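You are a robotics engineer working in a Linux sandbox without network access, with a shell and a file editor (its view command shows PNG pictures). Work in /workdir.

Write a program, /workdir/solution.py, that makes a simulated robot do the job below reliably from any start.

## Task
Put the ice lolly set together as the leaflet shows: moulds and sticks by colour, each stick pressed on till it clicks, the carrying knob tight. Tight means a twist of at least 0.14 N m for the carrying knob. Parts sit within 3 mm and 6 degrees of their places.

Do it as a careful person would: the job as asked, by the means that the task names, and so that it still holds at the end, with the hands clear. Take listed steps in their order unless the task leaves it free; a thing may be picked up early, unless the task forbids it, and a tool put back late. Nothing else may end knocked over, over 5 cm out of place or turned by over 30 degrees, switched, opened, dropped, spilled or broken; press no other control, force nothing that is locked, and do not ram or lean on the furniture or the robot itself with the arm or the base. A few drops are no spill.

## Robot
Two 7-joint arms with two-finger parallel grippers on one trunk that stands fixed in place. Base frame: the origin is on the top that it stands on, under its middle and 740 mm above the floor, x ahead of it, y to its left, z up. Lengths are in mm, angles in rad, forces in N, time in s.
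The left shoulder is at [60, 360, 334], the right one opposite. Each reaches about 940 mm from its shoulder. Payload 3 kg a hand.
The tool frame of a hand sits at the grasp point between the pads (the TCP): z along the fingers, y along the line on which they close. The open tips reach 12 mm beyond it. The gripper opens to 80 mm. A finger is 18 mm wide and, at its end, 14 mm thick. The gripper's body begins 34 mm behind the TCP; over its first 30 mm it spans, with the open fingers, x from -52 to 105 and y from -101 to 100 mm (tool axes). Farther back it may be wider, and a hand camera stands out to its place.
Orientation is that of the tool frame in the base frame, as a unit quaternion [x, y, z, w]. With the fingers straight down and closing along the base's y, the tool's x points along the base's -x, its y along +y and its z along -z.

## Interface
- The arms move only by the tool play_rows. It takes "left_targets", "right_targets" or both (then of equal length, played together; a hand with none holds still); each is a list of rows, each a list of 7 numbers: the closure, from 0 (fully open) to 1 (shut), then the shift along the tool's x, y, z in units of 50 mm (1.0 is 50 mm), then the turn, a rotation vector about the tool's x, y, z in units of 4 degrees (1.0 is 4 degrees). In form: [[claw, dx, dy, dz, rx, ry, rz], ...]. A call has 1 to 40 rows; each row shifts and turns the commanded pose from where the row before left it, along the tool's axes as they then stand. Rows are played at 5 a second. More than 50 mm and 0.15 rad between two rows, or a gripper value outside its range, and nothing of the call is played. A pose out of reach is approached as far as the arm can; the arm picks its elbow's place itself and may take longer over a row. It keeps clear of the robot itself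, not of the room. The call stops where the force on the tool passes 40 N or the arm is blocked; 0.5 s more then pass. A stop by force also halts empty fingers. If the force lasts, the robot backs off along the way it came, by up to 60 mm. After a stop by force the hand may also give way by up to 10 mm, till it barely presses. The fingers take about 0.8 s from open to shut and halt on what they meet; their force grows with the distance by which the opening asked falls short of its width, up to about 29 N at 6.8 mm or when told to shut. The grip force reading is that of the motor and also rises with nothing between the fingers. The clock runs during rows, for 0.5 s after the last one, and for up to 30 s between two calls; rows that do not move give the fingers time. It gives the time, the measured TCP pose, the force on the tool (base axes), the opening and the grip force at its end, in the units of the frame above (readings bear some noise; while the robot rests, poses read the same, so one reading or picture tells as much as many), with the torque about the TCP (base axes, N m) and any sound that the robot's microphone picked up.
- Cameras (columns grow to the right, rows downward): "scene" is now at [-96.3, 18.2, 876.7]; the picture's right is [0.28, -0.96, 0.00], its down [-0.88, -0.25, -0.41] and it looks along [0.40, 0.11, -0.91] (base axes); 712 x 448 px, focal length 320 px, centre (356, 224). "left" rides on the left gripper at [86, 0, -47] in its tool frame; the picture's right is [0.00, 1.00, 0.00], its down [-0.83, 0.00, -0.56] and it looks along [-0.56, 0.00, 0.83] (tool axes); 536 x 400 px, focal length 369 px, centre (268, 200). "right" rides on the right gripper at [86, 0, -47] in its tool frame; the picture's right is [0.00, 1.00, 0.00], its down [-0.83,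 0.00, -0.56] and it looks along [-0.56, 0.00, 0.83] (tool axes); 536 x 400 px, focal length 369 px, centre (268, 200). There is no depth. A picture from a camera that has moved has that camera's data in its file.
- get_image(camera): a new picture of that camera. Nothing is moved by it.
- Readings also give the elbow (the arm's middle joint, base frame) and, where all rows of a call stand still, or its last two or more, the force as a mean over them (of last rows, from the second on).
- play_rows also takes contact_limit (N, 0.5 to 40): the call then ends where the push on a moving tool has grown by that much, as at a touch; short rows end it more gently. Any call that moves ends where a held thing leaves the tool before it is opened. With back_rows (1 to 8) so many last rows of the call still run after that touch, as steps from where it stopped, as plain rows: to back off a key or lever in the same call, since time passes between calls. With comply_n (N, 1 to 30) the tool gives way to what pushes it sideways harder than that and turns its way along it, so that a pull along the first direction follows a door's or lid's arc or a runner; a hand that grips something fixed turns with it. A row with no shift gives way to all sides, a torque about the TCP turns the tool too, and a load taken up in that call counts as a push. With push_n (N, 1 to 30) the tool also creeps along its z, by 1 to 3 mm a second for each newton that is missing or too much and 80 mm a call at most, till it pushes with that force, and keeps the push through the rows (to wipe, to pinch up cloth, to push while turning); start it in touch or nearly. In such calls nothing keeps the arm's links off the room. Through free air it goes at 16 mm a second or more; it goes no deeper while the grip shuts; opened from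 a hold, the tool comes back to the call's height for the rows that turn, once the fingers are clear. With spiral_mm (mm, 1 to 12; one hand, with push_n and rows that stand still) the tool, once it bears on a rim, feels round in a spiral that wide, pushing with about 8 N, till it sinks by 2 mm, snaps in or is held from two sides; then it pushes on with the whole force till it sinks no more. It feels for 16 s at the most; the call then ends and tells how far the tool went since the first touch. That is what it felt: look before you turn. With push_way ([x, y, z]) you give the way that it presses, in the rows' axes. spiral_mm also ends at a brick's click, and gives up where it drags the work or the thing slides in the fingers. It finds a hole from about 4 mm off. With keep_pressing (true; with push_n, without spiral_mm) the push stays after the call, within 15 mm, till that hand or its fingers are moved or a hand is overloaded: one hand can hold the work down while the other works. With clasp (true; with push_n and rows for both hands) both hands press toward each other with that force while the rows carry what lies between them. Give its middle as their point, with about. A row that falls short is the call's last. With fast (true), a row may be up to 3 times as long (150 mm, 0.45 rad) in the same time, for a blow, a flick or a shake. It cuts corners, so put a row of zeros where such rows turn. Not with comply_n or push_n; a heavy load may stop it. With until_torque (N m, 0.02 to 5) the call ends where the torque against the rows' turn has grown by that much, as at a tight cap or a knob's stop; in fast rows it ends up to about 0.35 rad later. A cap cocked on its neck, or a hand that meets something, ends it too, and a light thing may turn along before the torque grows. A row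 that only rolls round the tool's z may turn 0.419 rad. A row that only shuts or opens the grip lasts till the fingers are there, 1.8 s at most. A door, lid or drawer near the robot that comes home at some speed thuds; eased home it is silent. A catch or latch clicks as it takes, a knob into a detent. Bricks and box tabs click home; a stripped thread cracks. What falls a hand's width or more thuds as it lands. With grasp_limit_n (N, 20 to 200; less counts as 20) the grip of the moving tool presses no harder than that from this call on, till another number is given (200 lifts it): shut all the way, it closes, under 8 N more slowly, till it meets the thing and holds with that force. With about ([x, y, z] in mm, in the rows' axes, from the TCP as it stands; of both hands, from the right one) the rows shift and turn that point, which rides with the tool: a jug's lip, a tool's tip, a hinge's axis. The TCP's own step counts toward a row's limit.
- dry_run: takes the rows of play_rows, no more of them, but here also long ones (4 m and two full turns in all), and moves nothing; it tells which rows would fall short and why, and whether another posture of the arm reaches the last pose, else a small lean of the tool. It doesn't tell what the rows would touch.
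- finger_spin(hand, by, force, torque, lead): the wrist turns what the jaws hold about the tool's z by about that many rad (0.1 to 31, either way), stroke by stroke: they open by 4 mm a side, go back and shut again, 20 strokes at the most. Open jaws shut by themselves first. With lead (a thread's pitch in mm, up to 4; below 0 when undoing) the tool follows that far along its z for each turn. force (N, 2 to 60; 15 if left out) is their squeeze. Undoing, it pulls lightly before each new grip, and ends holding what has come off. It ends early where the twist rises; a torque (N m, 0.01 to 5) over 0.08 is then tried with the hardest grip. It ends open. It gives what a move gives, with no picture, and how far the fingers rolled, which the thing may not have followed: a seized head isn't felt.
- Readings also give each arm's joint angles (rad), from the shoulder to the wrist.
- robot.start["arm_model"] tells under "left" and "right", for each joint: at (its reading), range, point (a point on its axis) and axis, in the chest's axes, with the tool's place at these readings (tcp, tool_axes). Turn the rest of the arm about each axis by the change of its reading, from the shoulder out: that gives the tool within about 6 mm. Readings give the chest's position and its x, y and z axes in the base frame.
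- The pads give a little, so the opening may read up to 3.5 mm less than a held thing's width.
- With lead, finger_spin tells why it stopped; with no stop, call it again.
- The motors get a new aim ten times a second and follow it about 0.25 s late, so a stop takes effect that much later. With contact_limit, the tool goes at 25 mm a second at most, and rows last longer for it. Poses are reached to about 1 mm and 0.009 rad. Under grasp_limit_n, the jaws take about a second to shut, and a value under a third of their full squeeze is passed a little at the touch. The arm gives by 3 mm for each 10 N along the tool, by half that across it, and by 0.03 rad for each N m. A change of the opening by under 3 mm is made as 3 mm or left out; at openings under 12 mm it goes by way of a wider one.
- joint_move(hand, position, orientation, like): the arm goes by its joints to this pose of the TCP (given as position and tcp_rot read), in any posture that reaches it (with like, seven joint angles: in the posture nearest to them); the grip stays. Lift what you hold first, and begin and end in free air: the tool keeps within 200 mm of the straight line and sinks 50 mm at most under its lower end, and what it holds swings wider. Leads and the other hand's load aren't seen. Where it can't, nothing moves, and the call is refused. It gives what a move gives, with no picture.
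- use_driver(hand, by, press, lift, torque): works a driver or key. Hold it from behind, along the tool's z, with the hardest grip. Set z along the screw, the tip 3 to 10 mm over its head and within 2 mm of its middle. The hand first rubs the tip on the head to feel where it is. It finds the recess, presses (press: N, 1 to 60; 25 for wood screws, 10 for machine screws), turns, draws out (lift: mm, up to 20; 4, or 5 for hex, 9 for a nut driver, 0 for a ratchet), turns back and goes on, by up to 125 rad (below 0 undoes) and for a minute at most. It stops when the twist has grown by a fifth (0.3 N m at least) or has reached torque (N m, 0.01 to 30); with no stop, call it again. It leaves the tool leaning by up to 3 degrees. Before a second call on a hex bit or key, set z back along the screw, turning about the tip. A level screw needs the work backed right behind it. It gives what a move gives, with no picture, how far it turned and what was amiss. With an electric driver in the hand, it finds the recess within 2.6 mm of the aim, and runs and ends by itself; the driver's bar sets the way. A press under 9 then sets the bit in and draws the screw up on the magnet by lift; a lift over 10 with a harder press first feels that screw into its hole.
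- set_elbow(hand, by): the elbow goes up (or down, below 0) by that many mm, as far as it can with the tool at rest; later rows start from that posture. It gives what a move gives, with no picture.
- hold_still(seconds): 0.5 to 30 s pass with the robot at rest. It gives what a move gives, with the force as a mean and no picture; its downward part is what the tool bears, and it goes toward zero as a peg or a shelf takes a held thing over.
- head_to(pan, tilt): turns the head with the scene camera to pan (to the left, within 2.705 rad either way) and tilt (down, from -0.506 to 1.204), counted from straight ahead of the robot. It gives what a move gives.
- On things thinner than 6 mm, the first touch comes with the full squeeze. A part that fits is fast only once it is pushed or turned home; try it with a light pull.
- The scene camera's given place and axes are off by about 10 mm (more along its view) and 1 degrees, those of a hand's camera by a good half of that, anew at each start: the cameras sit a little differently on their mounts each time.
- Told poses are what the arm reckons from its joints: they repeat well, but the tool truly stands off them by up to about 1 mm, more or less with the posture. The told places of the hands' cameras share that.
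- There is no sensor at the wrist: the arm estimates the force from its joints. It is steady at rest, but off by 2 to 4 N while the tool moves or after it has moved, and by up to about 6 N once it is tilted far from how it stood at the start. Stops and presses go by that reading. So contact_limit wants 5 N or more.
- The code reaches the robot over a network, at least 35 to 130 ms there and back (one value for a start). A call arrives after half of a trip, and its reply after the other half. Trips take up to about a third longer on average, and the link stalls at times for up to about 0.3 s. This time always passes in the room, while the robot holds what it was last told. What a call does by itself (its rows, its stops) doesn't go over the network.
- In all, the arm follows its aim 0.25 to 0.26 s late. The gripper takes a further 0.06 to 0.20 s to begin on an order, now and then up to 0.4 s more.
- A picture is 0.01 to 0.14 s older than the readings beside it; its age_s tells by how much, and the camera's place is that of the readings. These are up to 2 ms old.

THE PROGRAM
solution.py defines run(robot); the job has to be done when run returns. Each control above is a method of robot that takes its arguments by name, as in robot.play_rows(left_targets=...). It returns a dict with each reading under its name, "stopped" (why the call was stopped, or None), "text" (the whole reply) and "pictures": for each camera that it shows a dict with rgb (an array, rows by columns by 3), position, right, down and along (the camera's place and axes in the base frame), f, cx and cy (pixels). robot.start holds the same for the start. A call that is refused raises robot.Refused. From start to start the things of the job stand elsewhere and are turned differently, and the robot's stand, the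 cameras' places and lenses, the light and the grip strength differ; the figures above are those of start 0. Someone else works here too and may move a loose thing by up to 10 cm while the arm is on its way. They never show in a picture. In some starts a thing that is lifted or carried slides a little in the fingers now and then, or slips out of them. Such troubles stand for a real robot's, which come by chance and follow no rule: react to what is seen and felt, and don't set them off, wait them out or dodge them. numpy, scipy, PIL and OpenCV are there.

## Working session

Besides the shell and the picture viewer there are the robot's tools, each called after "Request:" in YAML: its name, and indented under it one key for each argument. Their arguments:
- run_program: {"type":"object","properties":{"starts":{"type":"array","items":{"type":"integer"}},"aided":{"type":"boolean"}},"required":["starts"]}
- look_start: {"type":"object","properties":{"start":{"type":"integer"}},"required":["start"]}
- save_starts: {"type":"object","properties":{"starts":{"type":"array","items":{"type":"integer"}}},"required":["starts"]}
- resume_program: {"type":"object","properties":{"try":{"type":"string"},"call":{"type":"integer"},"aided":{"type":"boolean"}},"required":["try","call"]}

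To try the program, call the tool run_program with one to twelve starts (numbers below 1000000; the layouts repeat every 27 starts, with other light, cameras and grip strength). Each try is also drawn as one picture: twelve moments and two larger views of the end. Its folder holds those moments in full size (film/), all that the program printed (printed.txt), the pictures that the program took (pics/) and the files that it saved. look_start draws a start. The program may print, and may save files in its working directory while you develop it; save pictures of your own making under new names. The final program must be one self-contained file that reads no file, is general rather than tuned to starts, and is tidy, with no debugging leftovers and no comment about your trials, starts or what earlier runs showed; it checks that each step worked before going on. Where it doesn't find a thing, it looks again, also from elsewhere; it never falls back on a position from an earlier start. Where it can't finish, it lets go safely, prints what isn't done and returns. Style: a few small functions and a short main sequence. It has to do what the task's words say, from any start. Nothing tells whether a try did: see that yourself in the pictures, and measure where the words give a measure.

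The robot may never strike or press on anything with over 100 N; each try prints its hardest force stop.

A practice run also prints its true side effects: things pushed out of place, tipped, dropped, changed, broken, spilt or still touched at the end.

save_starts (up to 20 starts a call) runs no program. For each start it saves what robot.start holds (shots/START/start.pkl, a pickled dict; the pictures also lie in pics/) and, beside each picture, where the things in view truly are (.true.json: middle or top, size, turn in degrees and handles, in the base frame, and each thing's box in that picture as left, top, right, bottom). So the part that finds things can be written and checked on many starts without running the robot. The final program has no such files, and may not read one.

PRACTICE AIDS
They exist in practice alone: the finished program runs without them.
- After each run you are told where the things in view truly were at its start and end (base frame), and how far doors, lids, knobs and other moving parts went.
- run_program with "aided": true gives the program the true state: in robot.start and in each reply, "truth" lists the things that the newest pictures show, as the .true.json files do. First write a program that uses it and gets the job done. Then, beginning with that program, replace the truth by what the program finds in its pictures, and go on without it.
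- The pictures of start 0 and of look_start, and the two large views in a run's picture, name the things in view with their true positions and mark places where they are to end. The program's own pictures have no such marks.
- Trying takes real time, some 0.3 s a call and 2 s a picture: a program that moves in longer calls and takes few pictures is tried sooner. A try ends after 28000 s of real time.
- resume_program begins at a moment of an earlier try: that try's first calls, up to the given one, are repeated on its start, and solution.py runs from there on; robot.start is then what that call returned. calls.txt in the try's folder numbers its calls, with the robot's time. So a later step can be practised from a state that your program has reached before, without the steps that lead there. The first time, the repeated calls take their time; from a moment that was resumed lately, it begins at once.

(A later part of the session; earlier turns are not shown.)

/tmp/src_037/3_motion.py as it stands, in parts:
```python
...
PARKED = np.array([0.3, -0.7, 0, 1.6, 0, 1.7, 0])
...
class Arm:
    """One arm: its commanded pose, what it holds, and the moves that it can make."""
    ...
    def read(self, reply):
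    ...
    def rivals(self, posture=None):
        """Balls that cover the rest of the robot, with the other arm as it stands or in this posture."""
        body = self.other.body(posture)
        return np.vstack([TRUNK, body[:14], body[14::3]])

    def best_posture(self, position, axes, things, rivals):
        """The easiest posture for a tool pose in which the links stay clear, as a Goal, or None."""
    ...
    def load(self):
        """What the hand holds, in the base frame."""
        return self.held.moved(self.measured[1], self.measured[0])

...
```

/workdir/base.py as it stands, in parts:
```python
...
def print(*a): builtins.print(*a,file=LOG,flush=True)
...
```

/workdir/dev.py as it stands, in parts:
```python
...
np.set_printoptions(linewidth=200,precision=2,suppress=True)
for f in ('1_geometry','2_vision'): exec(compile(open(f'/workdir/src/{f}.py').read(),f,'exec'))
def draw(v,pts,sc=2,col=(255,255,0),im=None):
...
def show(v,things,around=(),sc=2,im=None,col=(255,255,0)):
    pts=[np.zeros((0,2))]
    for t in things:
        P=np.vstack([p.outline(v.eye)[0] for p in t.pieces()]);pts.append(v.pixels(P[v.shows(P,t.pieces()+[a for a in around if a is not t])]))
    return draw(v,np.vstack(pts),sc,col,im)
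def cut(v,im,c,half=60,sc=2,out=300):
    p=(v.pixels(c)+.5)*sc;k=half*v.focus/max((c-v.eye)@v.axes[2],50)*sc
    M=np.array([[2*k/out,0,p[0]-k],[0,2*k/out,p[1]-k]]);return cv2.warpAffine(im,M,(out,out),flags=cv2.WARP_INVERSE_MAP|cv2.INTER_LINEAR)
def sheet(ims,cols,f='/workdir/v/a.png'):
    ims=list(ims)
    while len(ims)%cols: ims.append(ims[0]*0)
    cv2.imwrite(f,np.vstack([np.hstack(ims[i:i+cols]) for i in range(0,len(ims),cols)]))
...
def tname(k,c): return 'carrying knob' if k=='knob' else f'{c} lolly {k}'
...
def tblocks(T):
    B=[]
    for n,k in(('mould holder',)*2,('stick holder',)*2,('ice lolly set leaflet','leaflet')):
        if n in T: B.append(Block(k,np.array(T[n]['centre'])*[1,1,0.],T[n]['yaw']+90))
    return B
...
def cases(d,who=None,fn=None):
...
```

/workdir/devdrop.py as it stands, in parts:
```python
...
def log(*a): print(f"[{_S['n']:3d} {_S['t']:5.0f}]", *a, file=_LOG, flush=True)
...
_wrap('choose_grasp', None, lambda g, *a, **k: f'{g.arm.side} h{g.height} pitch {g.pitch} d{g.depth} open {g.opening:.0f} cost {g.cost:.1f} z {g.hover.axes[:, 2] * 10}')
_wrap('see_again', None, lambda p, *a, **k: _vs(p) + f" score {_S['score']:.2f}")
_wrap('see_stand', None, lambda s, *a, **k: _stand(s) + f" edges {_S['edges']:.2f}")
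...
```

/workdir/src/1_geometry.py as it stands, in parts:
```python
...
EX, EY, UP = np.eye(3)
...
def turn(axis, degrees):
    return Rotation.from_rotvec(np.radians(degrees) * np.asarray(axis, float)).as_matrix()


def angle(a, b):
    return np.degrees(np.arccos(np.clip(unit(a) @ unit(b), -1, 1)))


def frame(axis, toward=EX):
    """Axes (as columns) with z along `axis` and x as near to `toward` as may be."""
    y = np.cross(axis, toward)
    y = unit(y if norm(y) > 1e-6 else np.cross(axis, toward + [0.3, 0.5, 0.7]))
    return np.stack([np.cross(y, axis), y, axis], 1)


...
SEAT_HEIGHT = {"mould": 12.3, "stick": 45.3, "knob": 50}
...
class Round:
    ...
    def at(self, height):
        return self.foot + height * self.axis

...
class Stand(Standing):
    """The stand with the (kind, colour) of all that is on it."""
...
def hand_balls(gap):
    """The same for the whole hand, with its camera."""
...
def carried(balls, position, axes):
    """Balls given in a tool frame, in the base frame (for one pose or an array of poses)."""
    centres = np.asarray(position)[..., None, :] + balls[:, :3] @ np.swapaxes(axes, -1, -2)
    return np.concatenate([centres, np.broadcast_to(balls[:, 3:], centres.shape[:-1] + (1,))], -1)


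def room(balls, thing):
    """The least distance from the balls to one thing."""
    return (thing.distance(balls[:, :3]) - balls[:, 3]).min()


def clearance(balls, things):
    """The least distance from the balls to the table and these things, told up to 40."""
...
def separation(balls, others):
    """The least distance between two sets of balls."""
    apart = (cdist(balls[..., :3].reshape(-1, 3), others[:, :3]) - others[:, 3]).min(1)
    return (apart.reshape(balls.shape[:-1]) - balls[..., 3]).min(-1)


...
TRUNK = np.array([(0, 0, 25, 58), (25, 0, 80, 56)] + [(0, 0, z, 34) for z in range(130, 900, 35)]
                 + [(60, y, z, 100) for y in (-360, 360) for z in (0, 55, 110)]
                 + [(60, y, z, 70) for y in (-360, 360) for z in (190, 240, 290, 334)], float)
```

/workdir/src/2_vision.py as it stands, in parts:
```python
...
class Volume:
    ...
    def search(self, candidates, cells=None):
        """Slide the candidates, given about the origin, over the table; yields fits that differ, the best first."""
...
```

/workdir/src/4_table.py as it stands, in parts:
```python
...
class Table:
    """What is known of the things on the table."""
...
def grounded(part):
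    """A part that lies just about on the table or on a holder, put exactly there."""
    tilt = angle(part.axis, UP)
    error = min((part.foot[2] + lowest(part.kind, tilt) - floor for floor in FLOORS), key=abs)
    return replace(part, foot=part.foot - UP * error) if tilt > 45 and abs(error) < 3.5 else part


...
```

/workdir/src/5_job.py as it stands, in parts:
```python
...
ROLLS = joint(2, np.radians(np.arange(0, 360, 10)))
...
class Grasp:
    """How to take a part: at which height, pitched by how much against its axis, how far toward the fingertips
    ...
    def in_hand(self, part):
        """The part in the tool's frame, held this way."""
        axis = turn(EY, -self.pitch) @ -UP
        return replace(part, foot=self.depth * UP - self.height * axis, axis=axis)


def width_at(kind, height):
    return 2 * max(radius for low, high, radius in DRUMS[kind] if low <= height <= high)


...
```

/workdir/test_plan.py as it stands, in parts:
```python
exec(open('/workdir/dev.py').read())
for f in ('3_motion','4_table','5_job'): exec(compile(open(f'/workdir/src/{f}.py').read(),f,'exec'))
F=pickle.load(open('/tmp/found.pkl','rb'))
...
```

Request:
run_program:
  starts: [28,33,36,38,42,45,48,50]
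  aided: true

```text
start 28: the program ran to its end; ended at 2749 s after 1628 calls; force stops 0; side effects: none; picture: runs/038_start28/film.png
truly, at the start (base frame, mm): ice lolly stand middle [358.0, 39.0, 32.0], turned -165.0 degrees; red lolly mould middle [406.0, 310.0, 42.0], turned -89.0 degrees; yellow lolly mould middle [326.0, 380.0, 42.0], turned -89.0 degrees; green lolly mould middle [327.0, 240.0, 42.0], turned -89.0 degrees; blue lolly mould middle [407.0, 240.0, 42.0], turned -89.0 degrees; purple lolly mould middle [406.0, 380.0, 42.0], turned -89.0 degrees; white lolly mould middle [326.0, 310.0, 42.0], turned -89.0 degrees; red lolly stick middle [364.0, -259.0, 46.0], turned -94.0 degrees; yellow lolly stick middle [452.0, -124.0, 46.0], turned -94.0 degrees; green lolly stick middle [368.0, -189.0, 46.0], turned -94.0 degrees; blue lolly stick middle [373.0, -119.0, 46.0], turned -94.0 degrees; purple lolly stick middle [448.0, -194.0, 46.0], turned -94.0 degrees; white lolly stick middle [444.0, -264.0, 46.0], turned -94.0 degrees; carrying knob middle [476.0, 344.0, 31.0], turned 151.0 degrees; bread crumbs canister middle [850.0, -100.0, 285.0], turned 19.0 degrees; rice vinegar bottle middle [850.0, 250.0, 320.0], turned -11.0 degrees
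truly, at the end (base frame, mm): ice lolly stand middle [358.0, 39.0, 32.0], turned -165.0 degrees; red lolly mould middle [406.0, 310.0, 42.0], turned -89.0 degrees; yellow lolly mould middle [325.0, 379.0, 42.0], turned -89.0 degrees; green lolly mould middle [342.0, -20.0, 50.0], turned -179.0 degrees; blue lolly mould middle [402.0, -5.0, 50.0], turned -79.0 degrees; purple lolly mould middle [433.0, 343.0, 32.0], turned -123.0 degrees; white lolly mould middle [326.0, 309.0, 42.0], turned -89.0 degrees; red lolly stick middle [364.0, -259.0, 46.0], turned -94.0 degrees; yellow lolly stick middle [452.0, -124.0, 46.0], turned -94.0 degrees; green lolly stick middle [368.0, -189.0, 46.0], turned -94.0 degrees; blue lolly stick middle [373.0, -119.0, 46.0], turned -94.0 degrees; purple lolly stick middle [448.0, -194.0, 46.0], turned -94.0 degrees; white lolly stick middle [444.0, -264.0, 46.0], turned -94.0 degrees; carrying knob middle [479.0, 350.0, 31.0], turned 82.0 degrees
setback: the right hand met something on its way
setback: dropped purple mould
setback: neither hand can get at the purple mould
setback: neither hand can get at the purple mould
setback: neither hand can get at the purple mould
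setback: neither hand can get at the purple mould
setback: neither hand can get at the purple mould
setback: neither hand can get at the purple mould
setback: neither hand can get at the purple mould
setback: neither hand can get at the purple mould
setback: neither hand can get at the purple mould
setback: neither hand can get at the purple mould
setback: neither hand can get at the purple mould
setback: neither hand can get at the purple mould
setback: neither hand can get at the purple mould
setback: neither hand can get at the purple mould
setback: neither hand can get at the purple mould
setback: neither hand can get at the purple mould
setback: neither hand can get at the purple mould
setback: neither hand can get at the purple mould
setback: neither hand can get at the purple mould
setback: neither hand can get at the purple mould
setback: neither hand can get at the purple mould
setback: neither hand can get at the purple mould
setback: neither hand can get at the purple mould
setback: neither hand can get at the purple mould
setback: neither hand can get at the purple mould
setback: neither hand can get at the purple mould
setback: neither hand can get at the purple mould
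setback: neither hand can get at the purple mould
setback: neither hand can get at the purple mould
setback: neither hand can get at the purple mould
setback: neither hand can get at the purple mould
setback: neither hand can get at the purple mould
setback: neither hand can get at the purple mould
setback: neither hand can get at the purple mould
setback: neither hand can get at the purple mould
setback: neither hand can get at the purple mould
setback: neither hand can get at the purple mould
setback: neither hand can get at the purple mould
not done: purple mould, yellow mould, white mould, red mould, blue stick, green stick, purple stick, yellow stick, white stick, red stick, grey knob

start 33: the program ran to its end; ended at 3689 s after 2092 calls; force stops 0; side effects: none; picture: runs/038_start33/film.png
truly, at the start (base frame, mm): ice lolly stand middle [307.0, 62.0, 32.0], turned 170.0 degrees; red lolly mould middle [349.0, 309.0, 42.0], turned -87.0 degrees; yellow lolly mould middle [265.0, 375.0, 42.0], turned -87.0 degrees; green lolly mould middle [272.0, 236.0, 42.0], turned -87.0 degrees; blue lolly mould middle [352.0, 240.0, 42.0], turned -87.0 degrees; purple lolly mould middle [345.0, 379.0, 42.0], turned -87.0 degrees; white lolly mould middle [269.0, 306.0, 42.0], turned -87.0 degrees; red lolly stick middle [300.0, -240.0, 46.0], turned -90.0 degrees; yellow lolly stick middle [380.0, -100.0, 46.0], turned -90.0 degrees; green lolly stick middle [300.0, -170.0, 46.0], turned -90.0 degrees; blue lolly stick middle [257.0, -100.0, 45.0], turned 111.0 degrees; purple lolly stick middle [380.0, -170.0, 46.0], turned -90.0 degrees; white lolly stick middle [469.0, -327.0, 24.0], turned -68.0 degrees; carrying knob middle [406.0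, 270.0, 34.0], turned 169.0 degrees; ice lolly set leaflet middle [565.0, 60.0, 133.0], turned -90.0 degrees; bread crumbs canister middle [800.0, -100.0, 285.0], turned 19.0 degrees
truly, at the end (base frame, mm): ice lolly stand middle [309.0, 61.0, 32.0], turned 171.0 degrees; red lolly mould middle [287.0, 118.0, 50.0], turned -46.0 degrees; yellow lolly mould middle [247.0, 70.0, 50.0], turned -17.0 degrees; green lolly mould middle [270.0, 12.0, 50.0], turned -57.0 degrees; blue lolly mould middle [332.0, 3.0, 50.0], turned -155.0 degrees; purple lolly mould middle [370.0, 51.0, 50.0], turned 124.0 degrees; white lolly mould middle [348.0, 109.0, 50.0], turned -7.0 degrees; red lolly stick middle [287.0, 118.0, 83.0], turned -159.0 degrees; yellow lolly stick middle [247.0, 70.0, 83.0], turned -30.0 degrees; green lolly stick middle [270.0, 12.0, 83.0], turned -60.0 degrees; blue lolly stick middle [332.0, 3.0, 83.0], turned 133.0 degrees; purple lolly stick middle [370.0, 51.0, 83.0], turned -99.0 degrees; white lolly stick middle [348.0, 109.0, 83.0], turned -154.0 degrees; carrying knob middle [439.0, 11.0, 15.0], turned -177.0 degrees
setback: dropped purple mould
setback: dropped white mould
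setback: dropped white mould
setback: dropped carrying knob
setback: dropped carrying knob
setback: dropped carrying knob
setback: neither hand can get at the carrying knob
setback: neither hand can get at the carrying knob
setback: neither hand can get at the carrying knob
setback: neither hand can get at the carrying knob
setback: neither hand can get at the carrying knob
setback: neither hand can get at the carrying knob
setback: neither hand can get at the carrying knob
setback: neither hand can get at the carrying knob
setback: neither hand can get at the carrying knob
setback: neither hand can get at the carrying knob
setback: neither hand can get at the carrying knob
setback: neither hand can get at the carrying knob
setback: neither hand can get at the carrying knob
setback: neither hand can get at the carrying knob
setback: neither hand can get at the carrying knob
setback: neither hand can get at the carrying knob
setback: neither hand can get at the carrying knob
setback: neither hand can get at the carrying knob
setback: neither hand can get at the carrying knob
setback: neither hand can get at the carrying knob
setback: neither hand can get at the carrying knob
setback: neither hand can get at the carrying knob
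setback: neither hand can get at the carrying knob
setback: neither hand can get at the carrying knob
setback: neither hand can get at the carrying knob
setback: neither hand can get at the carrying knob
setback: neither hand can get at the carrying knob
setback: neither hand can get at the carrying knob
setback: neither hand can get at the carrying knob
setback: neither hand can get at the carrying knob
setback: neither hand can get at the carrying knob
setback: neither hand can get at the carrying knob
setback: neither hand can get at the carrying knob
setback: neither hand can get at the carrying knob
not done: grey knob

start 36: the program ran to its end; ended at 3098 s after 1808 calls; force stops 0; side effects: none; picture: runs/038_start36/film.png
truly, at the start (base frame, mm): ice lolly stand middle [196.0, 32.0, 32.0], turned 92.0 degrees; red lolly mould middle [286.0, 289.0, 42.0], turned -85.0 degrees; yellow lolly mould middle [200.0, 352.0, 42.0], turned -85.0 degrees; green lolly mould middle [213.0, 212.0, 42.0], turned -85.0 degrees; blue lolly mould middle [292.0, 220.0, 42.0], turned -85.0 degrees; purple lolly mould middle [279.0, 359.0, 42.0], turned -85.0 degrees; white lolly mould middle [206.0, 282.0, 42.0], turned -85.0 degrees; red lolly stick middle [263.0, -289.0, 46.0], turned -90.0 degrees; yellow lolly stick middle [343.0, -149.0, 46.0], turned -90.0 degrees; green lolly stick middle [263.0, -219.0, 46.0], turned -90.0 degrees; blue lolly stick middle [235.0, -110.0, 46.0], turned -113.0 degrees; purple lolly stick middle [343.0, -219.0, 46.0], turned -90.0 degrees; white lolly stick middle [337.0, -334.0, 44.0], turned -28.0 degrees; carrying knob middle [343.0, 351.0, 31.0], turned 162.0 degrees; rice vinegar bottle middle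 [750.0, 200.0, 320.0], turned -11.0 degrees; bread crumbs canister middle [750.0, -150.0, 285.0], turned 19.0 degrees
truly, at the end (base frame, mm): ice lolly stand middle [197.0, 28.0, 32.0], turned 94.0 degrees; red lolly mould middle [249.0, 62.0, 50.0], turned -10.0 degrees; yellow lolly mould middle [193.0, 90.0, 50.0], turned -45.0 degrees; white lolly mould middle [252.0, 0.0, 50.0], turned -142.0 degrees; red lolly stick middle [263.0, -289.0, 46.0], turned -90.0 degrees; yellow lolly stick middle [398.0, -213.0, 26.0], turned -121.0 degrees; green lolly stick middle [142.0, 55.0, 83.0], turned 160.0 degrees; blue lolly stick middle [146.0, -7.0, 83.0], turned -146.0 degrees; purple lolly stick middle [202.0, -34.0, 83.0], turned -100.0 degrees; white lolly stick middle [337.0, -334.0, 44.0], turned -28.0 degrees; carrying knob middle [345.0, 356.0, 31.0], turned 97.0 degrees
setback: dropped blue mould
setback: dropped white mould
setback: dropped red mould
setback: dropped blue stick
setback: dropped yellow stick
setback: dropped yellow stick
setback: neither hand can get at the yellow stick
setback: neither hand can get at the yellow stick
setback: neither hand can get at the yellow stick
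setback: neither hand can get at the yellow stick
setback: neither hand can get at the yellow stick
setback: neither hand can get at the yellow stick
setback: neither hand can get at the yellow stick
setback: neither hand can get at the yellow stick
setback: neither hand can get at the yellow stick
setback: neither hand can get at the yellow stick
setback: neither hand can get at the yellow stick
setback: neither hand can get at the yellow stick
setback: neither hand can get at the yellow stick
setback: neither hand can get at the yellow stick
setback: neither hand can get at the yellow stick
setback: neither hand can get at the yellow stick
setback: neither hand can get at the yellow stick
setback: neither hand can get at the yellow stick
setback: neither hand can get at the yellow stick
setback: neither hand can get at the yellow stick
setback: neither hand can get at the yellow stick
setback: neither hand can get at the yellow stick
setback: neither hand can get at the yellow stick
setback: neither hand can get at the yellow stick
setback: neither hand can get at the yellow stick
setback: neither hand can get at the yellow stick
setback: neither hand can get at the yellow stick
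setback: neither hand can get at the yellow stick
setback: neither hand can get at the yellow stick
setback: neither hand can get at the yellow stick
setback: neither hand can get at the yellow stick
setback: neither hand can get at the yellow stick
setback: neither hand can get at the yellow stick
setback: neither hand can get at the yellow stick
not done: yellow stick, white stick, red stick, grey knob

start 38: the program ran to its end; ended at 2870 s after 1668 calls; force stops 0; side effects: none; picture: runs/038_start38/film.png
truly, at the start (base frame, mm): ice lolly stand middle [281.0, 127.0, 32.0], turned 90.0 degrees; red lolly mould middle [410.0, 340.0, 42.0], turned -90.0 degrees; yellow lolly mould middle [330.0, 410.0, 42.0], turned -90.0 degrees; green lolly mould middle [330.0, 270.0, 42.0], turned -90.0 degrees; blue lolly mould middle [410.0, 270.0, 42.0], turned -90.0 degrees; purple lolly mould middle [410.0, 410.0, 42.0], turned -90.0 degrees; white lolly mould middle [330.0, 340.0, 42.0], turned -90.0 degrees; red lolly stick middle [455.0, -271.0, 23.0], turned 5.0 degrees; yellow lolly stick middle [475.0, -32.0, 44.0], turned -53.0 degrees; green lolly stick middle [350.0, -120.0, 46.0], turned -90.0 degrees; blue lolly stick middle [288.0, -11.0, 24.0], turned -175.0 degrees; purple lolly stick middle [430.0, -120.0, 46.0], turned -90.0 degrees; white lolly stick middle [430.0, -190.0, 46.0], turned -90.0 degrees; carrying knob middle [511.0, 370.0, 24.0], turned 58.0 degrees; rice vinegar bottle middle [850.0, 300.0, 320.0], turned -11.0 degrees; mould holder middle [405.0, 340.0, 15.0], turned -90.0 degrees
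truly, at the end (base frame, mm): ice lolly stand middle [281.0, 127.0, 32.0], turned 89.0 degrees; red lolly mould middle [410.0, 340.0, 42.0], turned -90.0 degrees; yellow lolly mould middle [330.0, 410.0, 42.0], turned -90.0 degrees; green lolly mould middle [228.0, 159.0, 50.0], turned -104.0 degrees; blue lolly mould middle [227.0, 97.0, 50.0], turned -57.0 degrees; purple lolly mould middle [355.0, -254.0, 16.0], turned -77.0 degrees; white lolly mould middle [330.0, 340.0, 42.0], turned -90.0 degrees; red lolly stick middle [455.0, -271.0, 23.0], turned 5.0 degrees; yellow lolly stick middle [475.0, -32.0, 44.0], turned -53.0 degrees; green lolly stick middle [350.0, -120.0, 46.0], turned -90.0 degrees; blue lolly stick middle [288.0, -11.0, 24.0], turned -175.0 degrees; purple lolly stick middle [430.0, -120.0, 46.0], turned -90.0 degrees; white lolly stick middle [430.0, -190.0, 46.0], turned -90.0 degrees; carrying knob middle [511.0, 370.0, 24.0], turned 58.0 degrees
setback: dropped green mould
setback: the green mould was laid down to be taken anew
setback: dropped green mould
setback: dropped purple mould
setback: the purple mould was laid down to be taken anew
setback: dropped purple mould
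setback: neither hand can get at the purple mould
setback: neither hand can get at the purple mould
setback: neither hand can get at the purple mould
setback: neither hand can get at the purple mould
setback: neither hand can get at the purple mould
setback: neither hand can get at the purple mould
setback: neither hand can get at the purple mould
setback: neither hand can get at the purple mould
setback: neither hand can get at the purple mould
setback: neither hand can get at the purple mould
setback: neither hand can get at the purple mould
setback: neither hand can get at the purple mould
setback: neither hand can get at the purple mould
setback: neither hand can get at the purple mould
setback: neither hand can get at the purple mould
setback: neither hand can get at the purple mould
setback: neither hand can get at the purple mould
setback: neither hand can get at the purple mould
setback: neither hand can get at the purple mould
setback: neither hand can get at the purple mould
setback: neither hand can get at the purple mould
setback: neither hand can get at the purple mould
setback: neither hand can get at the purple mould
setback: neither hand can get at the purple mould
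setback: neither hand can get at the purple mould
setback: neither hand can get at the purple mould
setback: neither hand can get at the purple mould
setback: neither hand can get at the purple mould
setback: neither hand can get at the purple mould
setback: neither hand can get at the purple mould
setback: neither hand can get at the purple mould
setback: neither hand can get at the purple mould
setback: neither hand can get at the purple mould
setback: neither hand can get at the purple mould
not done: purple mould, yellow mould, white mould, red mould, blue stick, green stick, purple stick, yellow stick, white stick, red stick, grey knob

start 42: the program ran to its end; ended at 2519 s after 1499 calls; force stops 0; side effects: none; picture: runs/038_start42/film.png
truly, at the start (base frame, mm): ice lolly stand middle [193.0, 19.0, 32.0], turned -10.0 degrees; red lolly mould middle [282.0, 280.0, 42.0], turned -80.0 degrees; yellow lolly mould middle [192.0, 336.0, 42.0], turned -80.0 degrees; green lolly mould middle [215.0, 198.0, 42.0], turned -80.0 degrees; blue lolly mould middle [294.0, 211.0, 42.0], turned -80.0 degrees; purple lolly mould middle [271.0, 349.0, 42.0], turned -80.0 degrees; white lolly mould middle [204.0, 267.0, 42.0], turned -80.0 degrees; red lolly stick middle [262.0, -339.0, 46.0], turned 156.0 degrees; yellow lolly stick middle [336.0, -96.0, 24.0], turned -161.0 degrees; green lolly stick middle [203.0, -256.0, 45.0], turned 108.0 degrees; blue lolly stick middle [250.0, -159.0, 46.0], turned -91.0 degrees; purple lolly stick middle [328.0, -231.0, 46.0], turned -91.0 degrees; white lolly stick middle [326.0, -301.0, 46.0], turned -91.0 degrees; carrying knob middle [351.0, 292.0, 57.0], turned -80.0 degrees; rice vinegar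 bottle middle [750.0, 200.0, 320.0], turned -11.0 degrees; bread crumbs canister middle [750.0, -150.0, 285.0], turned 19.0 degrees
truly, at the end (base frame, mm): ice lolly stand middle [193.0, 19.0, 32.0], turned -10.0 degrees; red lolly mould middle [282.0, 280.0, 42.0], turned -80.0 degrees; yellow lolly mould middle [181.0, 310.0, 31.0], turned -49.0 degrees; green lolly mould middle [232.0, 66.0, 50.0], turned -4.0 degrees; blue lolly mould middle [171.0, 77.0, 50.0], turned -50.0 degrees; purple lolly mould middle [132.0, 29.0, 50.0], turned -11.0 degrees; white lolly mould middle [204.0, 267.0, 42.0], turned -80.0 degrees; red lolly stick middle [262.0, -339.0, 46.0], turned 156.0 degrees; yellow lolly stick middle [336.0, -96.0, 24.0], turned -161.0 degrees; green lolly stick middle [203.0, -256.0, 45.0], turned 108.0 degrees; blue lolly stick middle [250.0, -159.0, 46.0], turned -91.0 degrees; purple lolly stick middle [328.0, -231.0, 46.0], turned -91.0 degrees; white lolly stick middle [326.0, -301.0, 46.0], turned -91.0 degrees; carrying knob middle [351.0, 292.0, 57.0], turned -80.0 degrees
setback: the green mould slipped out of the fingers
setback: dropped green mould
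setback: dropped yellow mould
setback: neither hand can get at the yellow mould
setback: neither hand can get at the yellow mould
setback: neither hand can get at the yellow mould
setback: neither hand can get at the yellow mould
setback: neither hand can get at the yellow mould
setback: neither hand can get at the yellow mould
setback: neither hand can get at the yellow mould
setback: neither hand can get at the yellow mould
setback: neither hand can get at the yellow mould
setback: neither hand can get at the yellow mould
setback: neither hand can get at the yellow mould
setback: neither hand can get at the yellow mould
setback: neither hand can get at the yellow mould
setback: neither hand can get at the yellow mould
setback: neither hand can get at the yellow mould
setback: neither hand can get at the yellow mould
setback: neither hand can get at the yellow mould
setback: neither hand can get at the yellow mould
setback: neither hand can get at the yellow mould
setback: neither hand can get at the yellow mould
setback: neither hand can get at the yellow mould
setback: neither hand can get at the yellow mould
setback: neither hand can get at the yellow mould
setback: neither hand can get at the yellow mould
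setback: neither hand can get at the yellow mould
setback: neither hand can get at the yellow mould
setback: neither hand can get at the yellow mould
setback: neither hand can get at the yellow mould
setback: neither hand can get at the yellow mould
setback: neither hand can get at the yellow mould
setback: neither hand can get at the yellow mould
setback: neither hand can get at the yellow mould
setback: neither hand can get at the yellow mould
setback: neither hand can get at the yellow mould
setback: neither hand can get at the yellow mould
setback: neither hand can get at the yellow mould
setback: neither hand can get at the yellow mould
not done: yellow mould, white mould, red mould, blue stick, green stick, purple stick, yellow stick, white stick, red stick, grey knob

start 45: the program ran to its end; ended at 2773 s after 1615 calls; force stops 0; side effects: none; picture: runs/038_start45/film.png
truly, at the start (base frame, mm): ice lolly stand middle [278.0, -44.0, 32.0], turned -84.0 degrees; red lolly mould middle [349.0, 224.0, 42.0], turned -95.0 degrees; yellow lolly mould middle [276.0, 301.0, 42.0], turned -95.0 degrees; green lolly mould middle [263.0, 161.0, 42.0], turned -95.0 degrees; blue lolly mould middle [343.0, 154.0, 42.0], turned -95.0 degrees; purple lolly mould middle [355.0, 293.0, 42.0], turned -95.0 degrees; white lolly mould middle [269.0, 231.0, 42.0], turned -95.0 degrees; red lolly stick middle [202.0, -343.0, 18.0], turned 73.0 degrees; yellow lolly stick middle [380.0, -200.0, 46.0], turned -90.0 degrees; green lolly stick middle [300.0, -270.0, 46.0], turned -90.0 degrees; blue lolly stick middle [300.0, -200.0, 46.0], turned -90.0 degrees; purple lolly stick middle [380.0, -270.0, 46.0], turned -90.0 degrees; white lolly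 stick middle [422.0, -439.0, 24.0], turned -27.0 degrees; carrying knob middle [427.0, 259.0, 31.0], turned 130.0 degrees; rice vinegar bottle middle [800.0, 150.0, 320.0], turned -11.0 degrees; ice lolly set leaflet middle [565.0, -40.0, 133.0], turned -90.0 degrees
truly, at the end (base frame, mm): ice lolly stand middle [278.0, -44.0, 32.0], turned -84.0 degrees; red lolly mould middle [349.0, 224.0, 42.0], turned -95.0 degrees; yellow lolly mould middle [276.0, 301.0, 42.0], turned -95.0 degrees; green lolly mould middle [263.0, 161.0, 42.0], turned -95.0 degrees; blue lolly mould middle [371.0, -1.0, 16.0], turned 35.0 degrees; purple lolly mould middle [355.0, 293.0, 42.0], turned -95.0 degrees; white lolly mould middle [269.0, 231.0, 42.0], turned -95.0 degrees; red lolly stick middle [202.0, -343.0, 18.0], turned 73.0 degrees; yellow lolly stick middle [380.0, -200.0, 46.0], turned -90.0 degrees; green lolly stick middle [300.0, -270.0, 46.0], turned -90.0 degrees; blue lolly stick middle [300.0, -200.0, 46.0], turned -90.0 degrees; purple lolly stick middle [380.0, -270.0, 46.0], turned -90.0 degrees; white lolly stick middle [422.0, -439.0, 24.0], turned -27.0 degrees; carrying knob middle [431.0, 263.0, 31.0], turned 65.0 degrees
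setback: the left camera does not show the stand clearly
setback: dropped blue mould
setback: dropped blue mould
setback: neither hand can get at the blue mould
setback: neither hand can get at the blue mould
setback: neither hand can get at the blue mould
setback: neither hand can get at the blue mould
setback: neither hand can get at the blue mould
setback: neither hand can get at the blue mould
setback: neither hand can get at the blue mould
setback: neither hand can get at the blue mould
setback: neither hand can get at the blue mould
setback: neither hand can get at the blue mould
setback: neither hand can get at the blue mould
setback: neither hand can get at the blue mould
setback: neither hand can get at the blue mould
setback: neither hand can get at the blue mould
setback: neither hand can get at the blue mould
setback: neither hand can get at the blue mould
setback: neither hand can get at the blue mould
setback: neither hand can get at the blue mould
setback: neither hand can get at the blue mould
setback: neither hand can get at the blue mould
setback: neither hand can get at the blue mould
setback: neither hand can get at the blue mould
setback: neither hand can get at the blue mould
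setback: neither hand can get at the blue mould
setback: neither hand can get at the blue mould
setback: neither hand can get at the blue mould
setback: neither hand can get at the blue mould
setback: neither hand can get at the blue mould
setback: neither hand can get at the blue mould
setback: neither hand can get at the blue mould
setback: neither hand can get at the blue mould
setback: neither hand can get at the blue mould
setback: neither hand can get at the blue mould
setback: neither hand can get at the blue mould
setback: neither hand can get at the blue mould
setback: neither hand can get at the blue mould
setback: neither hand can get at the blue mould
not done: blue mould, green mould, purple mould, yellow mould, white mould, red mould, blue stick, green stick, purple stick, yellow stick, white stick, red stick, grey knob

start 48: the program ran to its end; ended at 2849 s after 1558 calls; force stops 0; side effects: none; picture: runs/038_start48/film.png
truly, at the start (base frame, mm): ice lolly stand middle [206.0, 70.0, 32.0], turned -79.0 degrees; red lolly mould middle [293.0, 291.0, 42.0], turned -90.0 degrees; yellow lolly mould middle [213.0, 360.0, 42.0], turned -90.0 degrees; green lolly mould middle [214.0, 220.0, 42.0], turned -90.0 degrees; blue lolly mould middle [294.0, 221.0, 42.0], turned -90.0 degrees; purple lolly mould middle [293.0, 361.0, 42.0], turned -90.0 degrees; white lolly mould middle [213.0, 290.0, 42.0], turned -90.0 degrees; red lolly stick middle [186.0, -291.0, 23.0], turned -168.0 degrees; yellow lolly stick middle [330.0, -100.0, 46.0], turned -90.0 degrees; green lolly stick middle [250.0, -170.0, 46.0], turned -90.0 degrees; blue lolly stick middle [250.0, -100.0, 46.0], turned -90.0 degrees; purple lolly stick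 middle [330.0, -170.0, 46.0], turned -90.0 degrees; white lolly stick middle [330.0, -240.0, 46.0], turned -90.0 degrees; carrying knob middle [361.0, 336.0, 31.0], turned 22.0 degrees; bread crumbs canister middle [750.0, -100.0, 285.0], turned 19.0 degrees; rice vinegar bottle middle [750.0, 250.0, 320.0], turned -11.0 degrees
truly, at the end (base frame, mm): ice lolly stand middle [206.0, 70.0, 32.0], turned -79.0 degrees; red lolly mould middle [293.0, 291.0, 42.0], turned -90.0 degrees; yellow lolly mould middle [231.0, 338.0, 32.0], turned -142.0 degrees; green lolly mould middle [265.0, 51.0, 50.0], turned -120.0 degrees; blue lolly mould middle [253.0, 111.0, 50.0], turned -80.0 degrees; purple lolly mould middle [194.0, 131.0, 50.0], turned 98.0 degrees; white lolly mould middle [213.0, 291.0, 42.0], turned -87.0 degrees; red lolly stick middle [186.0, -291.0, 23.0], turned -168.0 degrees; yellow lolly stick middle [330.0, -100.0, 46.0], turned -90.0 degrees; green lolly stick middle [250.0, -170.0, 46.0], turned -90.0 degrees; blue lolly stick middle [250.0, -100.0, 46.0], turned -90.0 degrees; purple lolly stick middle [330.0, -170.0, 46.0], turned -90.0 degrees; white lolly stick middle [330.0, -240.0, 46.0], turned -90.0 degrees; carrying knob middle [359.0, 342.0, 31.0], turned 90.0 degrees
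setback: dropped purple mould
setback: dropped purple mould
setback: the purple mould slipped out of the fingers
setback: dropped yellow mould
setback: neither hand can get at the yellow mould
setback: neither hand can get at the yellow mould
setback: neither hand can get at the yellow mould
setback: neither hand can get at the yellow mould
setback: neither hand can get at the yellow mould
setback: neither hand can get at the yellow mould
setback: neither hand can get at the yellow mould
setback: neither hand can get at the yellow mould
setback: neither hand can get at the yellow mould
setback: neither hand can get at the yellow mould
setback: neither hand can get at the yellow mould
setback: neither hand can get at the yellow mould
setback: neither hand can get at the yellow mould
setback: neither hand can get at the yellow mould
setback: neither hand can get at the yellow mould
setback: neither hand can get at the yellow mould
setback: neither hand can get at the yellow mould
setback: neither hand can get at the yellow mould
setback: neither hand can get at the yellow mould
setback: neither hand can get at the yellow mould
setback: neither hand can get at the yellow mould
setback: neither hand can get at the yellow mould
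setback: neither hand can get at the yellow mould
setback: neither hand can get at the yellow mould
setback: neither hand can get at the yellow mould
setback: neither hand can get at the yellow mould
setback: neither hand can get at the yellow mould
setback: neither hand can get at the yellow mould
setback: neither hand can get at the yellow mould
setback: neither hand can get at the yellow mould
setback: neither hand can get at the yellow mould
setback: neither hand can get at the yellow mould
setback: neither hand can get at the yellow mould
setback: neither hand can get at the yellow mould
setback: neither hand can get at the yellow mould
setback: neither hand can get at the yellow mould
not done: yellow mould, white mould, red mould, blue stick, green stick, purple stick, yellow stick, white stick, red stick, grey knob

start 50: the program ran to its end; ended at 2412 s after 1534 calls; force stops 0; side effects: none; picture: runs/038_start50/film.png
truly, at the start (base frame, mm): ice lolly stand middle [396.0, 65.0, 32.0], turned -85.0 degrees; red lolly mould middle [398.0, 299.0, 42.0], turned -89.0 degrees; yellow lolly mould middle [316.0, 367.0, 42.0], turned -89.0 degrees; green lolly mould middle [319.0, 227.0, 42.0], turned -89.0 degrees; blue lolly mould middle [399.0, 229.0, 42.0], turned -89.0 degrees; purple lolly mould middle [396.0, 369.0, 42.0], turned -89.0 degrees; white lolly mould middle [318.0, 297.0, 42.0], turned -89.0 degrees; red lolly stick middle [327.0, -283.0, 45.0], turned -54.0 degrees; yellow lolly stick middle [430.0, -100.0, 46.0], turned -90.0 degrees; green lolly stick middle [350.0, -170.0, 46.0], turned -90.0 degrees; blue lolly stick middle [305.0, -104.0, 44.0], turned 157.0 degrees; purple lolly stick middle [430.0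, -170.0, 46.0], turned -90.0 degrees; white lolly stick middle [422.0, -279.0, 46.0], turned 110.0 degrees; carrying knob middle [464.0, 246.0, 31.0], turned -30.0 degrees; rice vinegar bottle middle [850.0, 250.0, 320.0], turned -11.0 degrees; ice lolly set leaflet middle [615.0, 60.0, 133.0], turned -90.0 degrees
truly, at the end (base frame, mm): ice lolly stand middle [396.0, 58.0, 32.0], turned -84.0 degrees; red lolly mould middle [347.0, 21.0, 50.0], turned 11.0 degrees; yellow lolly mould middle [403.0, -4.0, 50.0], turned 73.0 degrees; green lolly mould middle [454.0, 32.0, 50.0], turned -162.0 degrees; blue lolly mould middle [447.0, 94.0, 50.0], turned -100.0 degrees; purple lolly mould middle [390.0, 119.0, 50.0], turned -23.0 degrees; white lolly mould middle [340.0, 83.0, 50.0], turned -44.0 degrees; red lolly stick middle [347.0, 21.0, 83.0], turned -64.0 degrees; yellow lolly stick middle [403.0, -4.0, 83.0], turned -80.0 degrees; green lolly stick middle [454.0, 32.0, 83.0], turned -70.0 degrees; blue lolly stick middle [447.0, 94.0, 83.0], turned -176.0 degrees; purple lolly stick middle [390.0, 120.0, 83.0], turned -102.0 degrees; white lolly stick middle [340.0, 83.0, 83.0], turned 111.0 degrees; carrying knob middle [379.0, 82.0, 53.0], turned 27.0 degrees
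setback: dropped green mould
setback: dropped yellow mould
setback: dropped yellow mould
setback: dropped red mould
setback: dropped red mould
setback: dropped red mould
setback: dropped carrying knob
setback: dropped carrying knob
setback: neither hand can get at the carrying knob
setback: neither hand can get at the carrying knob
setback: neither hand can get at the carrying knob
setback: neither hand can get at the carrying knob
setback: neither hand can get at the carrying knob
setback: neither hand can get at the carrying knob
setback: neither hand can get at the carrying knob
setback: neither hand can get at the carrying knob
setback: neither hand can get at the carrying knob
setback: neither hand can get at the carrying knob
setback: neither hand can get at the carrying knob
setback: neither hand can get at the carrying knob
setback: neither hand can get at the carrying knob
setback: neither hand can get at the carrying knob
setback: neither hand can get at the carrying knob
setback: neither hand can get at the carrying knob
setback: neither hand can get at the carrying knob
setback: neither hand can get at the carrying knob
setback: neither hand can get at the carrying knob
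setback: neither hand can get at the carrying knob
setback: neither hand can get at the carrying knob
setback: neither hand can get at the carrying knob
setback: neither hand can get at the carrying knob
setback: neither hand can get at the carrying knob
setback: neither hand can get at the carrying knob
setback: neither hand can get at the carrying knob
setback: neither hand can get at the carrying knob
setback: neither hand can get at the carrying knob
setback: neither hand can get at the carrying knob
setback: neither hand can get at the carrying knob
setback: neither hand can get at the carrying knob
setback: neither hand can get at the carrying knob
not done: grey knob
```

```bash
cd /workdir
cat > /tmp/stuck.py <<'E'
exec(open('/workdir/dev.py').read())
import re
ims=[];out={}
for d in sorted(glob.glob('/workdir/runs/038_*')):
    d=d.split('/')[-1];L=open(f'/workdir/runs/{d}/log.txt').read()
    n=int(re.search(r'\[ *(\d+) +\d+\] !! \w+ neither',L).group(1))
    c=[c for c in cases(d,['see_again'],'match') if c['n']==n][-1]
    p=c['r'][1];print(d,n,p.name,p.middle,round(angle(p.axis,UP)),round(c['r'][0],2),{k:v for k,v in c['truth'].get(tname(*p.key),{}).items() if k in('centre','tilt')})
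    v=c['a'][1][0];ims.append(cut(v,show(v,[p],c['a'][2]),p.middle,half=90,out=320))
    out[d]=(grounded(p) if 0 else p,c['a'][2])
sheet(ims,4)
pickle.dump({d:((type(p).__name__,vars(p)),[(type(t).__name__,vars(t)) for t in A]) for d,(p,A) in out.items()},open('/tmp/stuck.pkl','wb'))
E
python /tmp/stuck.py
```

```text
038_start28 182 purple mould [434.73 342.25  34.44] 83 0.58 {'centre': [433.0, 343.0, 32.0], 'tilt': 83}
038_start33 666 carrying knob [439.3   11.27  16.61] 81 0.4 {'centre': [439.0, 11.0, 15.0], 'tilt': 81}
038_start36 596 yellow stick [ 396.39 -212.86   27.76] 118 0.7 {'centre': [398.0, -213.0, 26.0], 'tilt': 118}
038_start38 409 purple mould [ 355.15 -252.8    17.36] 83 0.56 {'centre': [355.0, -254.0, 16.0], 'tilt': 83}
038_start42 271 yellow mould [181.08 310.41  32.22] 75 0.59 {'centre': [181.0, 310.0, 31.0], 'tilt': 77}
038_start45 179 blue mould [370.94   0.24  16.92] 83 0.65 {'centre': [371.0, -1.0, 16.0], 'tilt': 83}
038_start48 302 yellow mould [231.4  338.14  32.29] 76 0.49 {'centre': [231.0, 338.0, 32.0], 'tilt': 77}Traceback (most recent call last):
  File "/tmp/stuck.py", line 7, in <module>
    c=[c for c in cases(d,['see_again'],'match') if c['n']==n][-1]
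      ~~~~~~~~~~~~~~~~~~~~~~~~~~~~~~~~~~~~~~~~~~~~~~~~~~~~~~~~^^^^
IndexError: list index out of range
```

View /workdir/v/a.png

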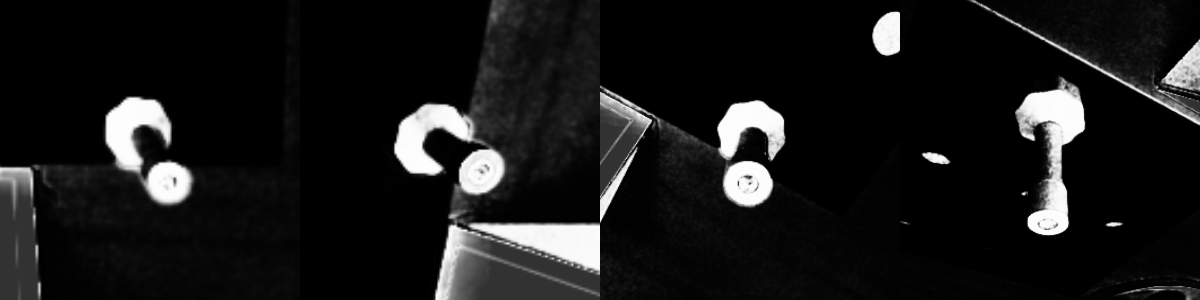

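```bash
cd /workdir; sed -i "s/if c\['n'\]==n\]\[-1\]/if c['n']>=n][0:1][0] if 'start50' in d and 0 else ([c for c in cases(d,['see_again'],'match') if c['n']==n] or [c for c in cases(d,['see_again'],'match') if c['n']>n] or [None])[-1]\n    if c is None: print(d,'no inspect');continue/" /tmp/stuck.py; python /tmp/stuck.py | tail -1; grep -v find_block runs/038_start50/log.txt | grep -m1 -B8 'neither' | cut -c1-170
```

```text
038_start50 717 carrying knob [378.74  83.2   53.56] 0 0.39 {'centre': [379.0, 82.0, 53.0], 'tilt': 1}
[670  1036] choose_grasp -> right h75 pitch -45 d0 open 56 cost 8.8 z [ 5.1 -3.  -8.1] (4s)
[679  1055] see_again -> carrying knob mid [460.7 244.7  31. ] tilt 81.1 | err [-1.3  0.7  0. ] true tilt 81 score 0.57 
[682  1060] close_on -> gap 36.4 at [433.7 263.8  37. ] q [ 1.2  1.   0.   1.3 -0.7  1.1 -0.9] 
[687  1068] DROP carrying knob [382.9  78.5 224.7]
[688  1069]     play_rows right {} [383.2  78.7 225.6] gap 80.1 F [ 2.2 -1.5  3.7]  thud
[689  1071] !! put_in dropped carrying knob
[717  1104] take_stock -> missing [] stand [396.4  58.4   0. ] 275.8 | err [0.4 0.4] -0.2  (4s)
[717  1104] advance ======== ('knob', 'grey')
[717  1104] !! choose_grasp neither hand can get at the carrying knob
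```

View /workdir/v/a.png

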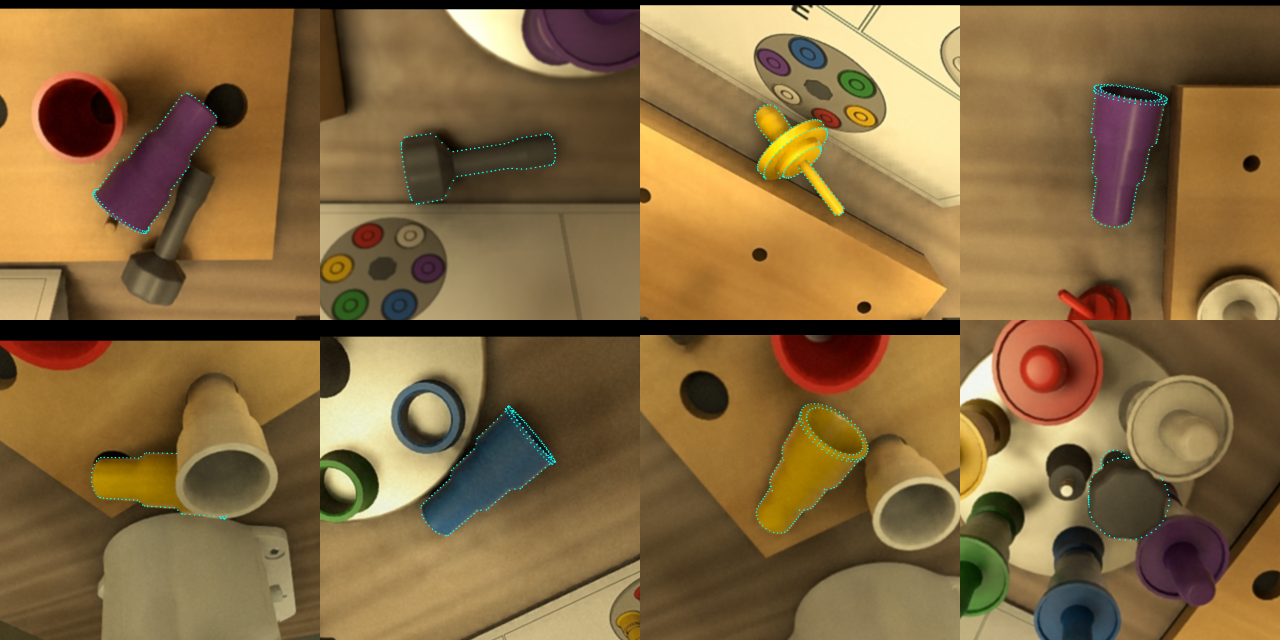

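```bash
cd /workdir; cat > stucklib.py <<'E'
exec(open('/workdir/dev.py').read())
for f in ('3_motion','4_table','5_job'): exec(compile(open(f'/workdir/src/{f}.py').read(),f,'exec'))
class Rb: start=pickle.load(open('/workdir/shots/20/start.pkl','rb'))
def scene(part,around):
    tb=Table();arms=L,R=Arm(Rb,'left',tb),Arm(Rb,'right',tb);L.other,R.other=R,L
    L.posture=PARKED;R.posture=PARKED
    get=lambda k:next(t for t in around if t.kind==k)
    tb.leaflet,tb.counter=get('leaflet'),get('counter');i=around.index(tb.leaflet)
    y=next(t for t in around if t.kind=='socket').foot-get('plate').foot
    tb.stand=Stand(get('plate').foot,np.degrees(np.arctan2(y[1],y[0])),tuple(t.key for t in around[8:i]))
    tb.holders=[t for t in around if t.kind in('mould holder','stick holder','pin')]
    tb.loose={t.key:t for t in around[i:] if t.kind in SEAT_HEIGHT};tb.loose[part.key]=part
    return arms,tb
def stuck(f='/workdir/stuck.pkl'):
    un=lambda x:globals()[x[0]](**x[1])
    for d,(p,A) in pickle.load(open(f,'rb')).items():
        p=grounded(un(p));yield d,p,*scene(p,[un(t) for t in A])
E
cp /tmp/stuck.pkl stuck.pkl
cat > /tmp/s1.py <<'E'
exec(open('/workdir/stucklib.py').read())
for d,p,arms,tb in stuck():
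    things=tb.things(but=p.key);res=[]
    for h,pitch,depth,spare in product(range(4,80,6),range(-180,181,15),(0,5,10),(5,12)):
        w=Grasp(0,h,pitch,depth,width_at(p.kind,min(h,75))+spare);B=hand_balls(w.opening)
        axes=frame(-p.axis)@ROLLS@turn(EY,pitch);axes=axes[axes[:,2,2]<-.5]
        if not len(axes) or room(B,w.in_hand(p))<.5: continue
        pos=p.at(h)-depth*axes[:,:,2]
        r=np.min([clearance(carried(B,pos-s*axes[:,:,2],axes),things) for s in (0,14,30,90)],0)
        for i in np.flatnonzero(r>-4): res.append((r[i],h,pitch,depth,spare,pos[i],axes[i],w.opening))
    res.sort(key=lambda x:-x[0]);print(d,p.name,len(res),sum(x[0]>1 for x in res))
    k=0
    for x in res[:400]:
        ok=[a.side[0] for a in arms if min(separation(carried(hand_balls(x[7]),x[5]-s*x[6][:,2],x[6]),a.rivals(PARKED)) for s in(0,90))>1 and a.best_posture(x[5],x[6],things,a.rivals(PARKED))]
        if x is res[0] or ok:
            print('    room %.1f h%d p%d d%d s%d'%x[:5],x[6][:,2],ok,'trunk %.0f'%separation(carried(hand_balls(x[7]),x[5],x[6]),TRUNK));k+=bool(ok)
            if k>1: break
E
python /tmp/s1.py
```

```text
038_start28 purple mould 236 24
    room 3.6 h70 p75 d10 s12 [ 0.1   0.36 -0.93] ['l', 'r'] trunk 240
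    room 3.6 h70 p-75 d10 s12 [ 0.1   0.36 -0.93] ['l', 'r'] trunk 192
038_start33 carrying knob 0 0
038_start36 yellow stick 0 0
038_start38 purple mould 200 12
    room 2.9 h16 p-90 d10 s5 [-0.07  0.31 -0.95] ['l', 'r'] trunk 175
    room 2.9 h16 p90 d10 s5 [-0.07  0.31 -0.95] ['l', 'r'] trunk 126
038_start42 yellow mould 800 192
    room 7.5 h40 p-90 d10 s5 [ 0.16 -0.32 -0.93] [] trunk -97
038_start45 blue mould 726 213
    room 11.1 h76 p-60 d10 s5 [-0.03 -0.4  -0.91] ['l', 'r'] trunk 185
    room 10.6 h76 p75 d10 s5 [-0.1  -0.16 -0.98] ['l', 'r'] trunk 188
038_start48 yellow mould 857 281
    room 9.6 h28 p-90 d10 s5 [ 0.15 -0.19 -0.97] [] trunk -40
    room 2.4 h40 p-75 d10 s12 [-0.28 -0.13 -0.95] ['l', 'r'] trunk 4
038_start50 carrying knob 190 0
    room -1.2 h70 p-15 d10 s12 [-0.2  -0.17 -0.97] ['l', 'r'] trunk 223
    room -1.2 h70 p15 d10 s12 [-0.2  -0.17 -0.97] ['l', 'r'] trunk 223
```

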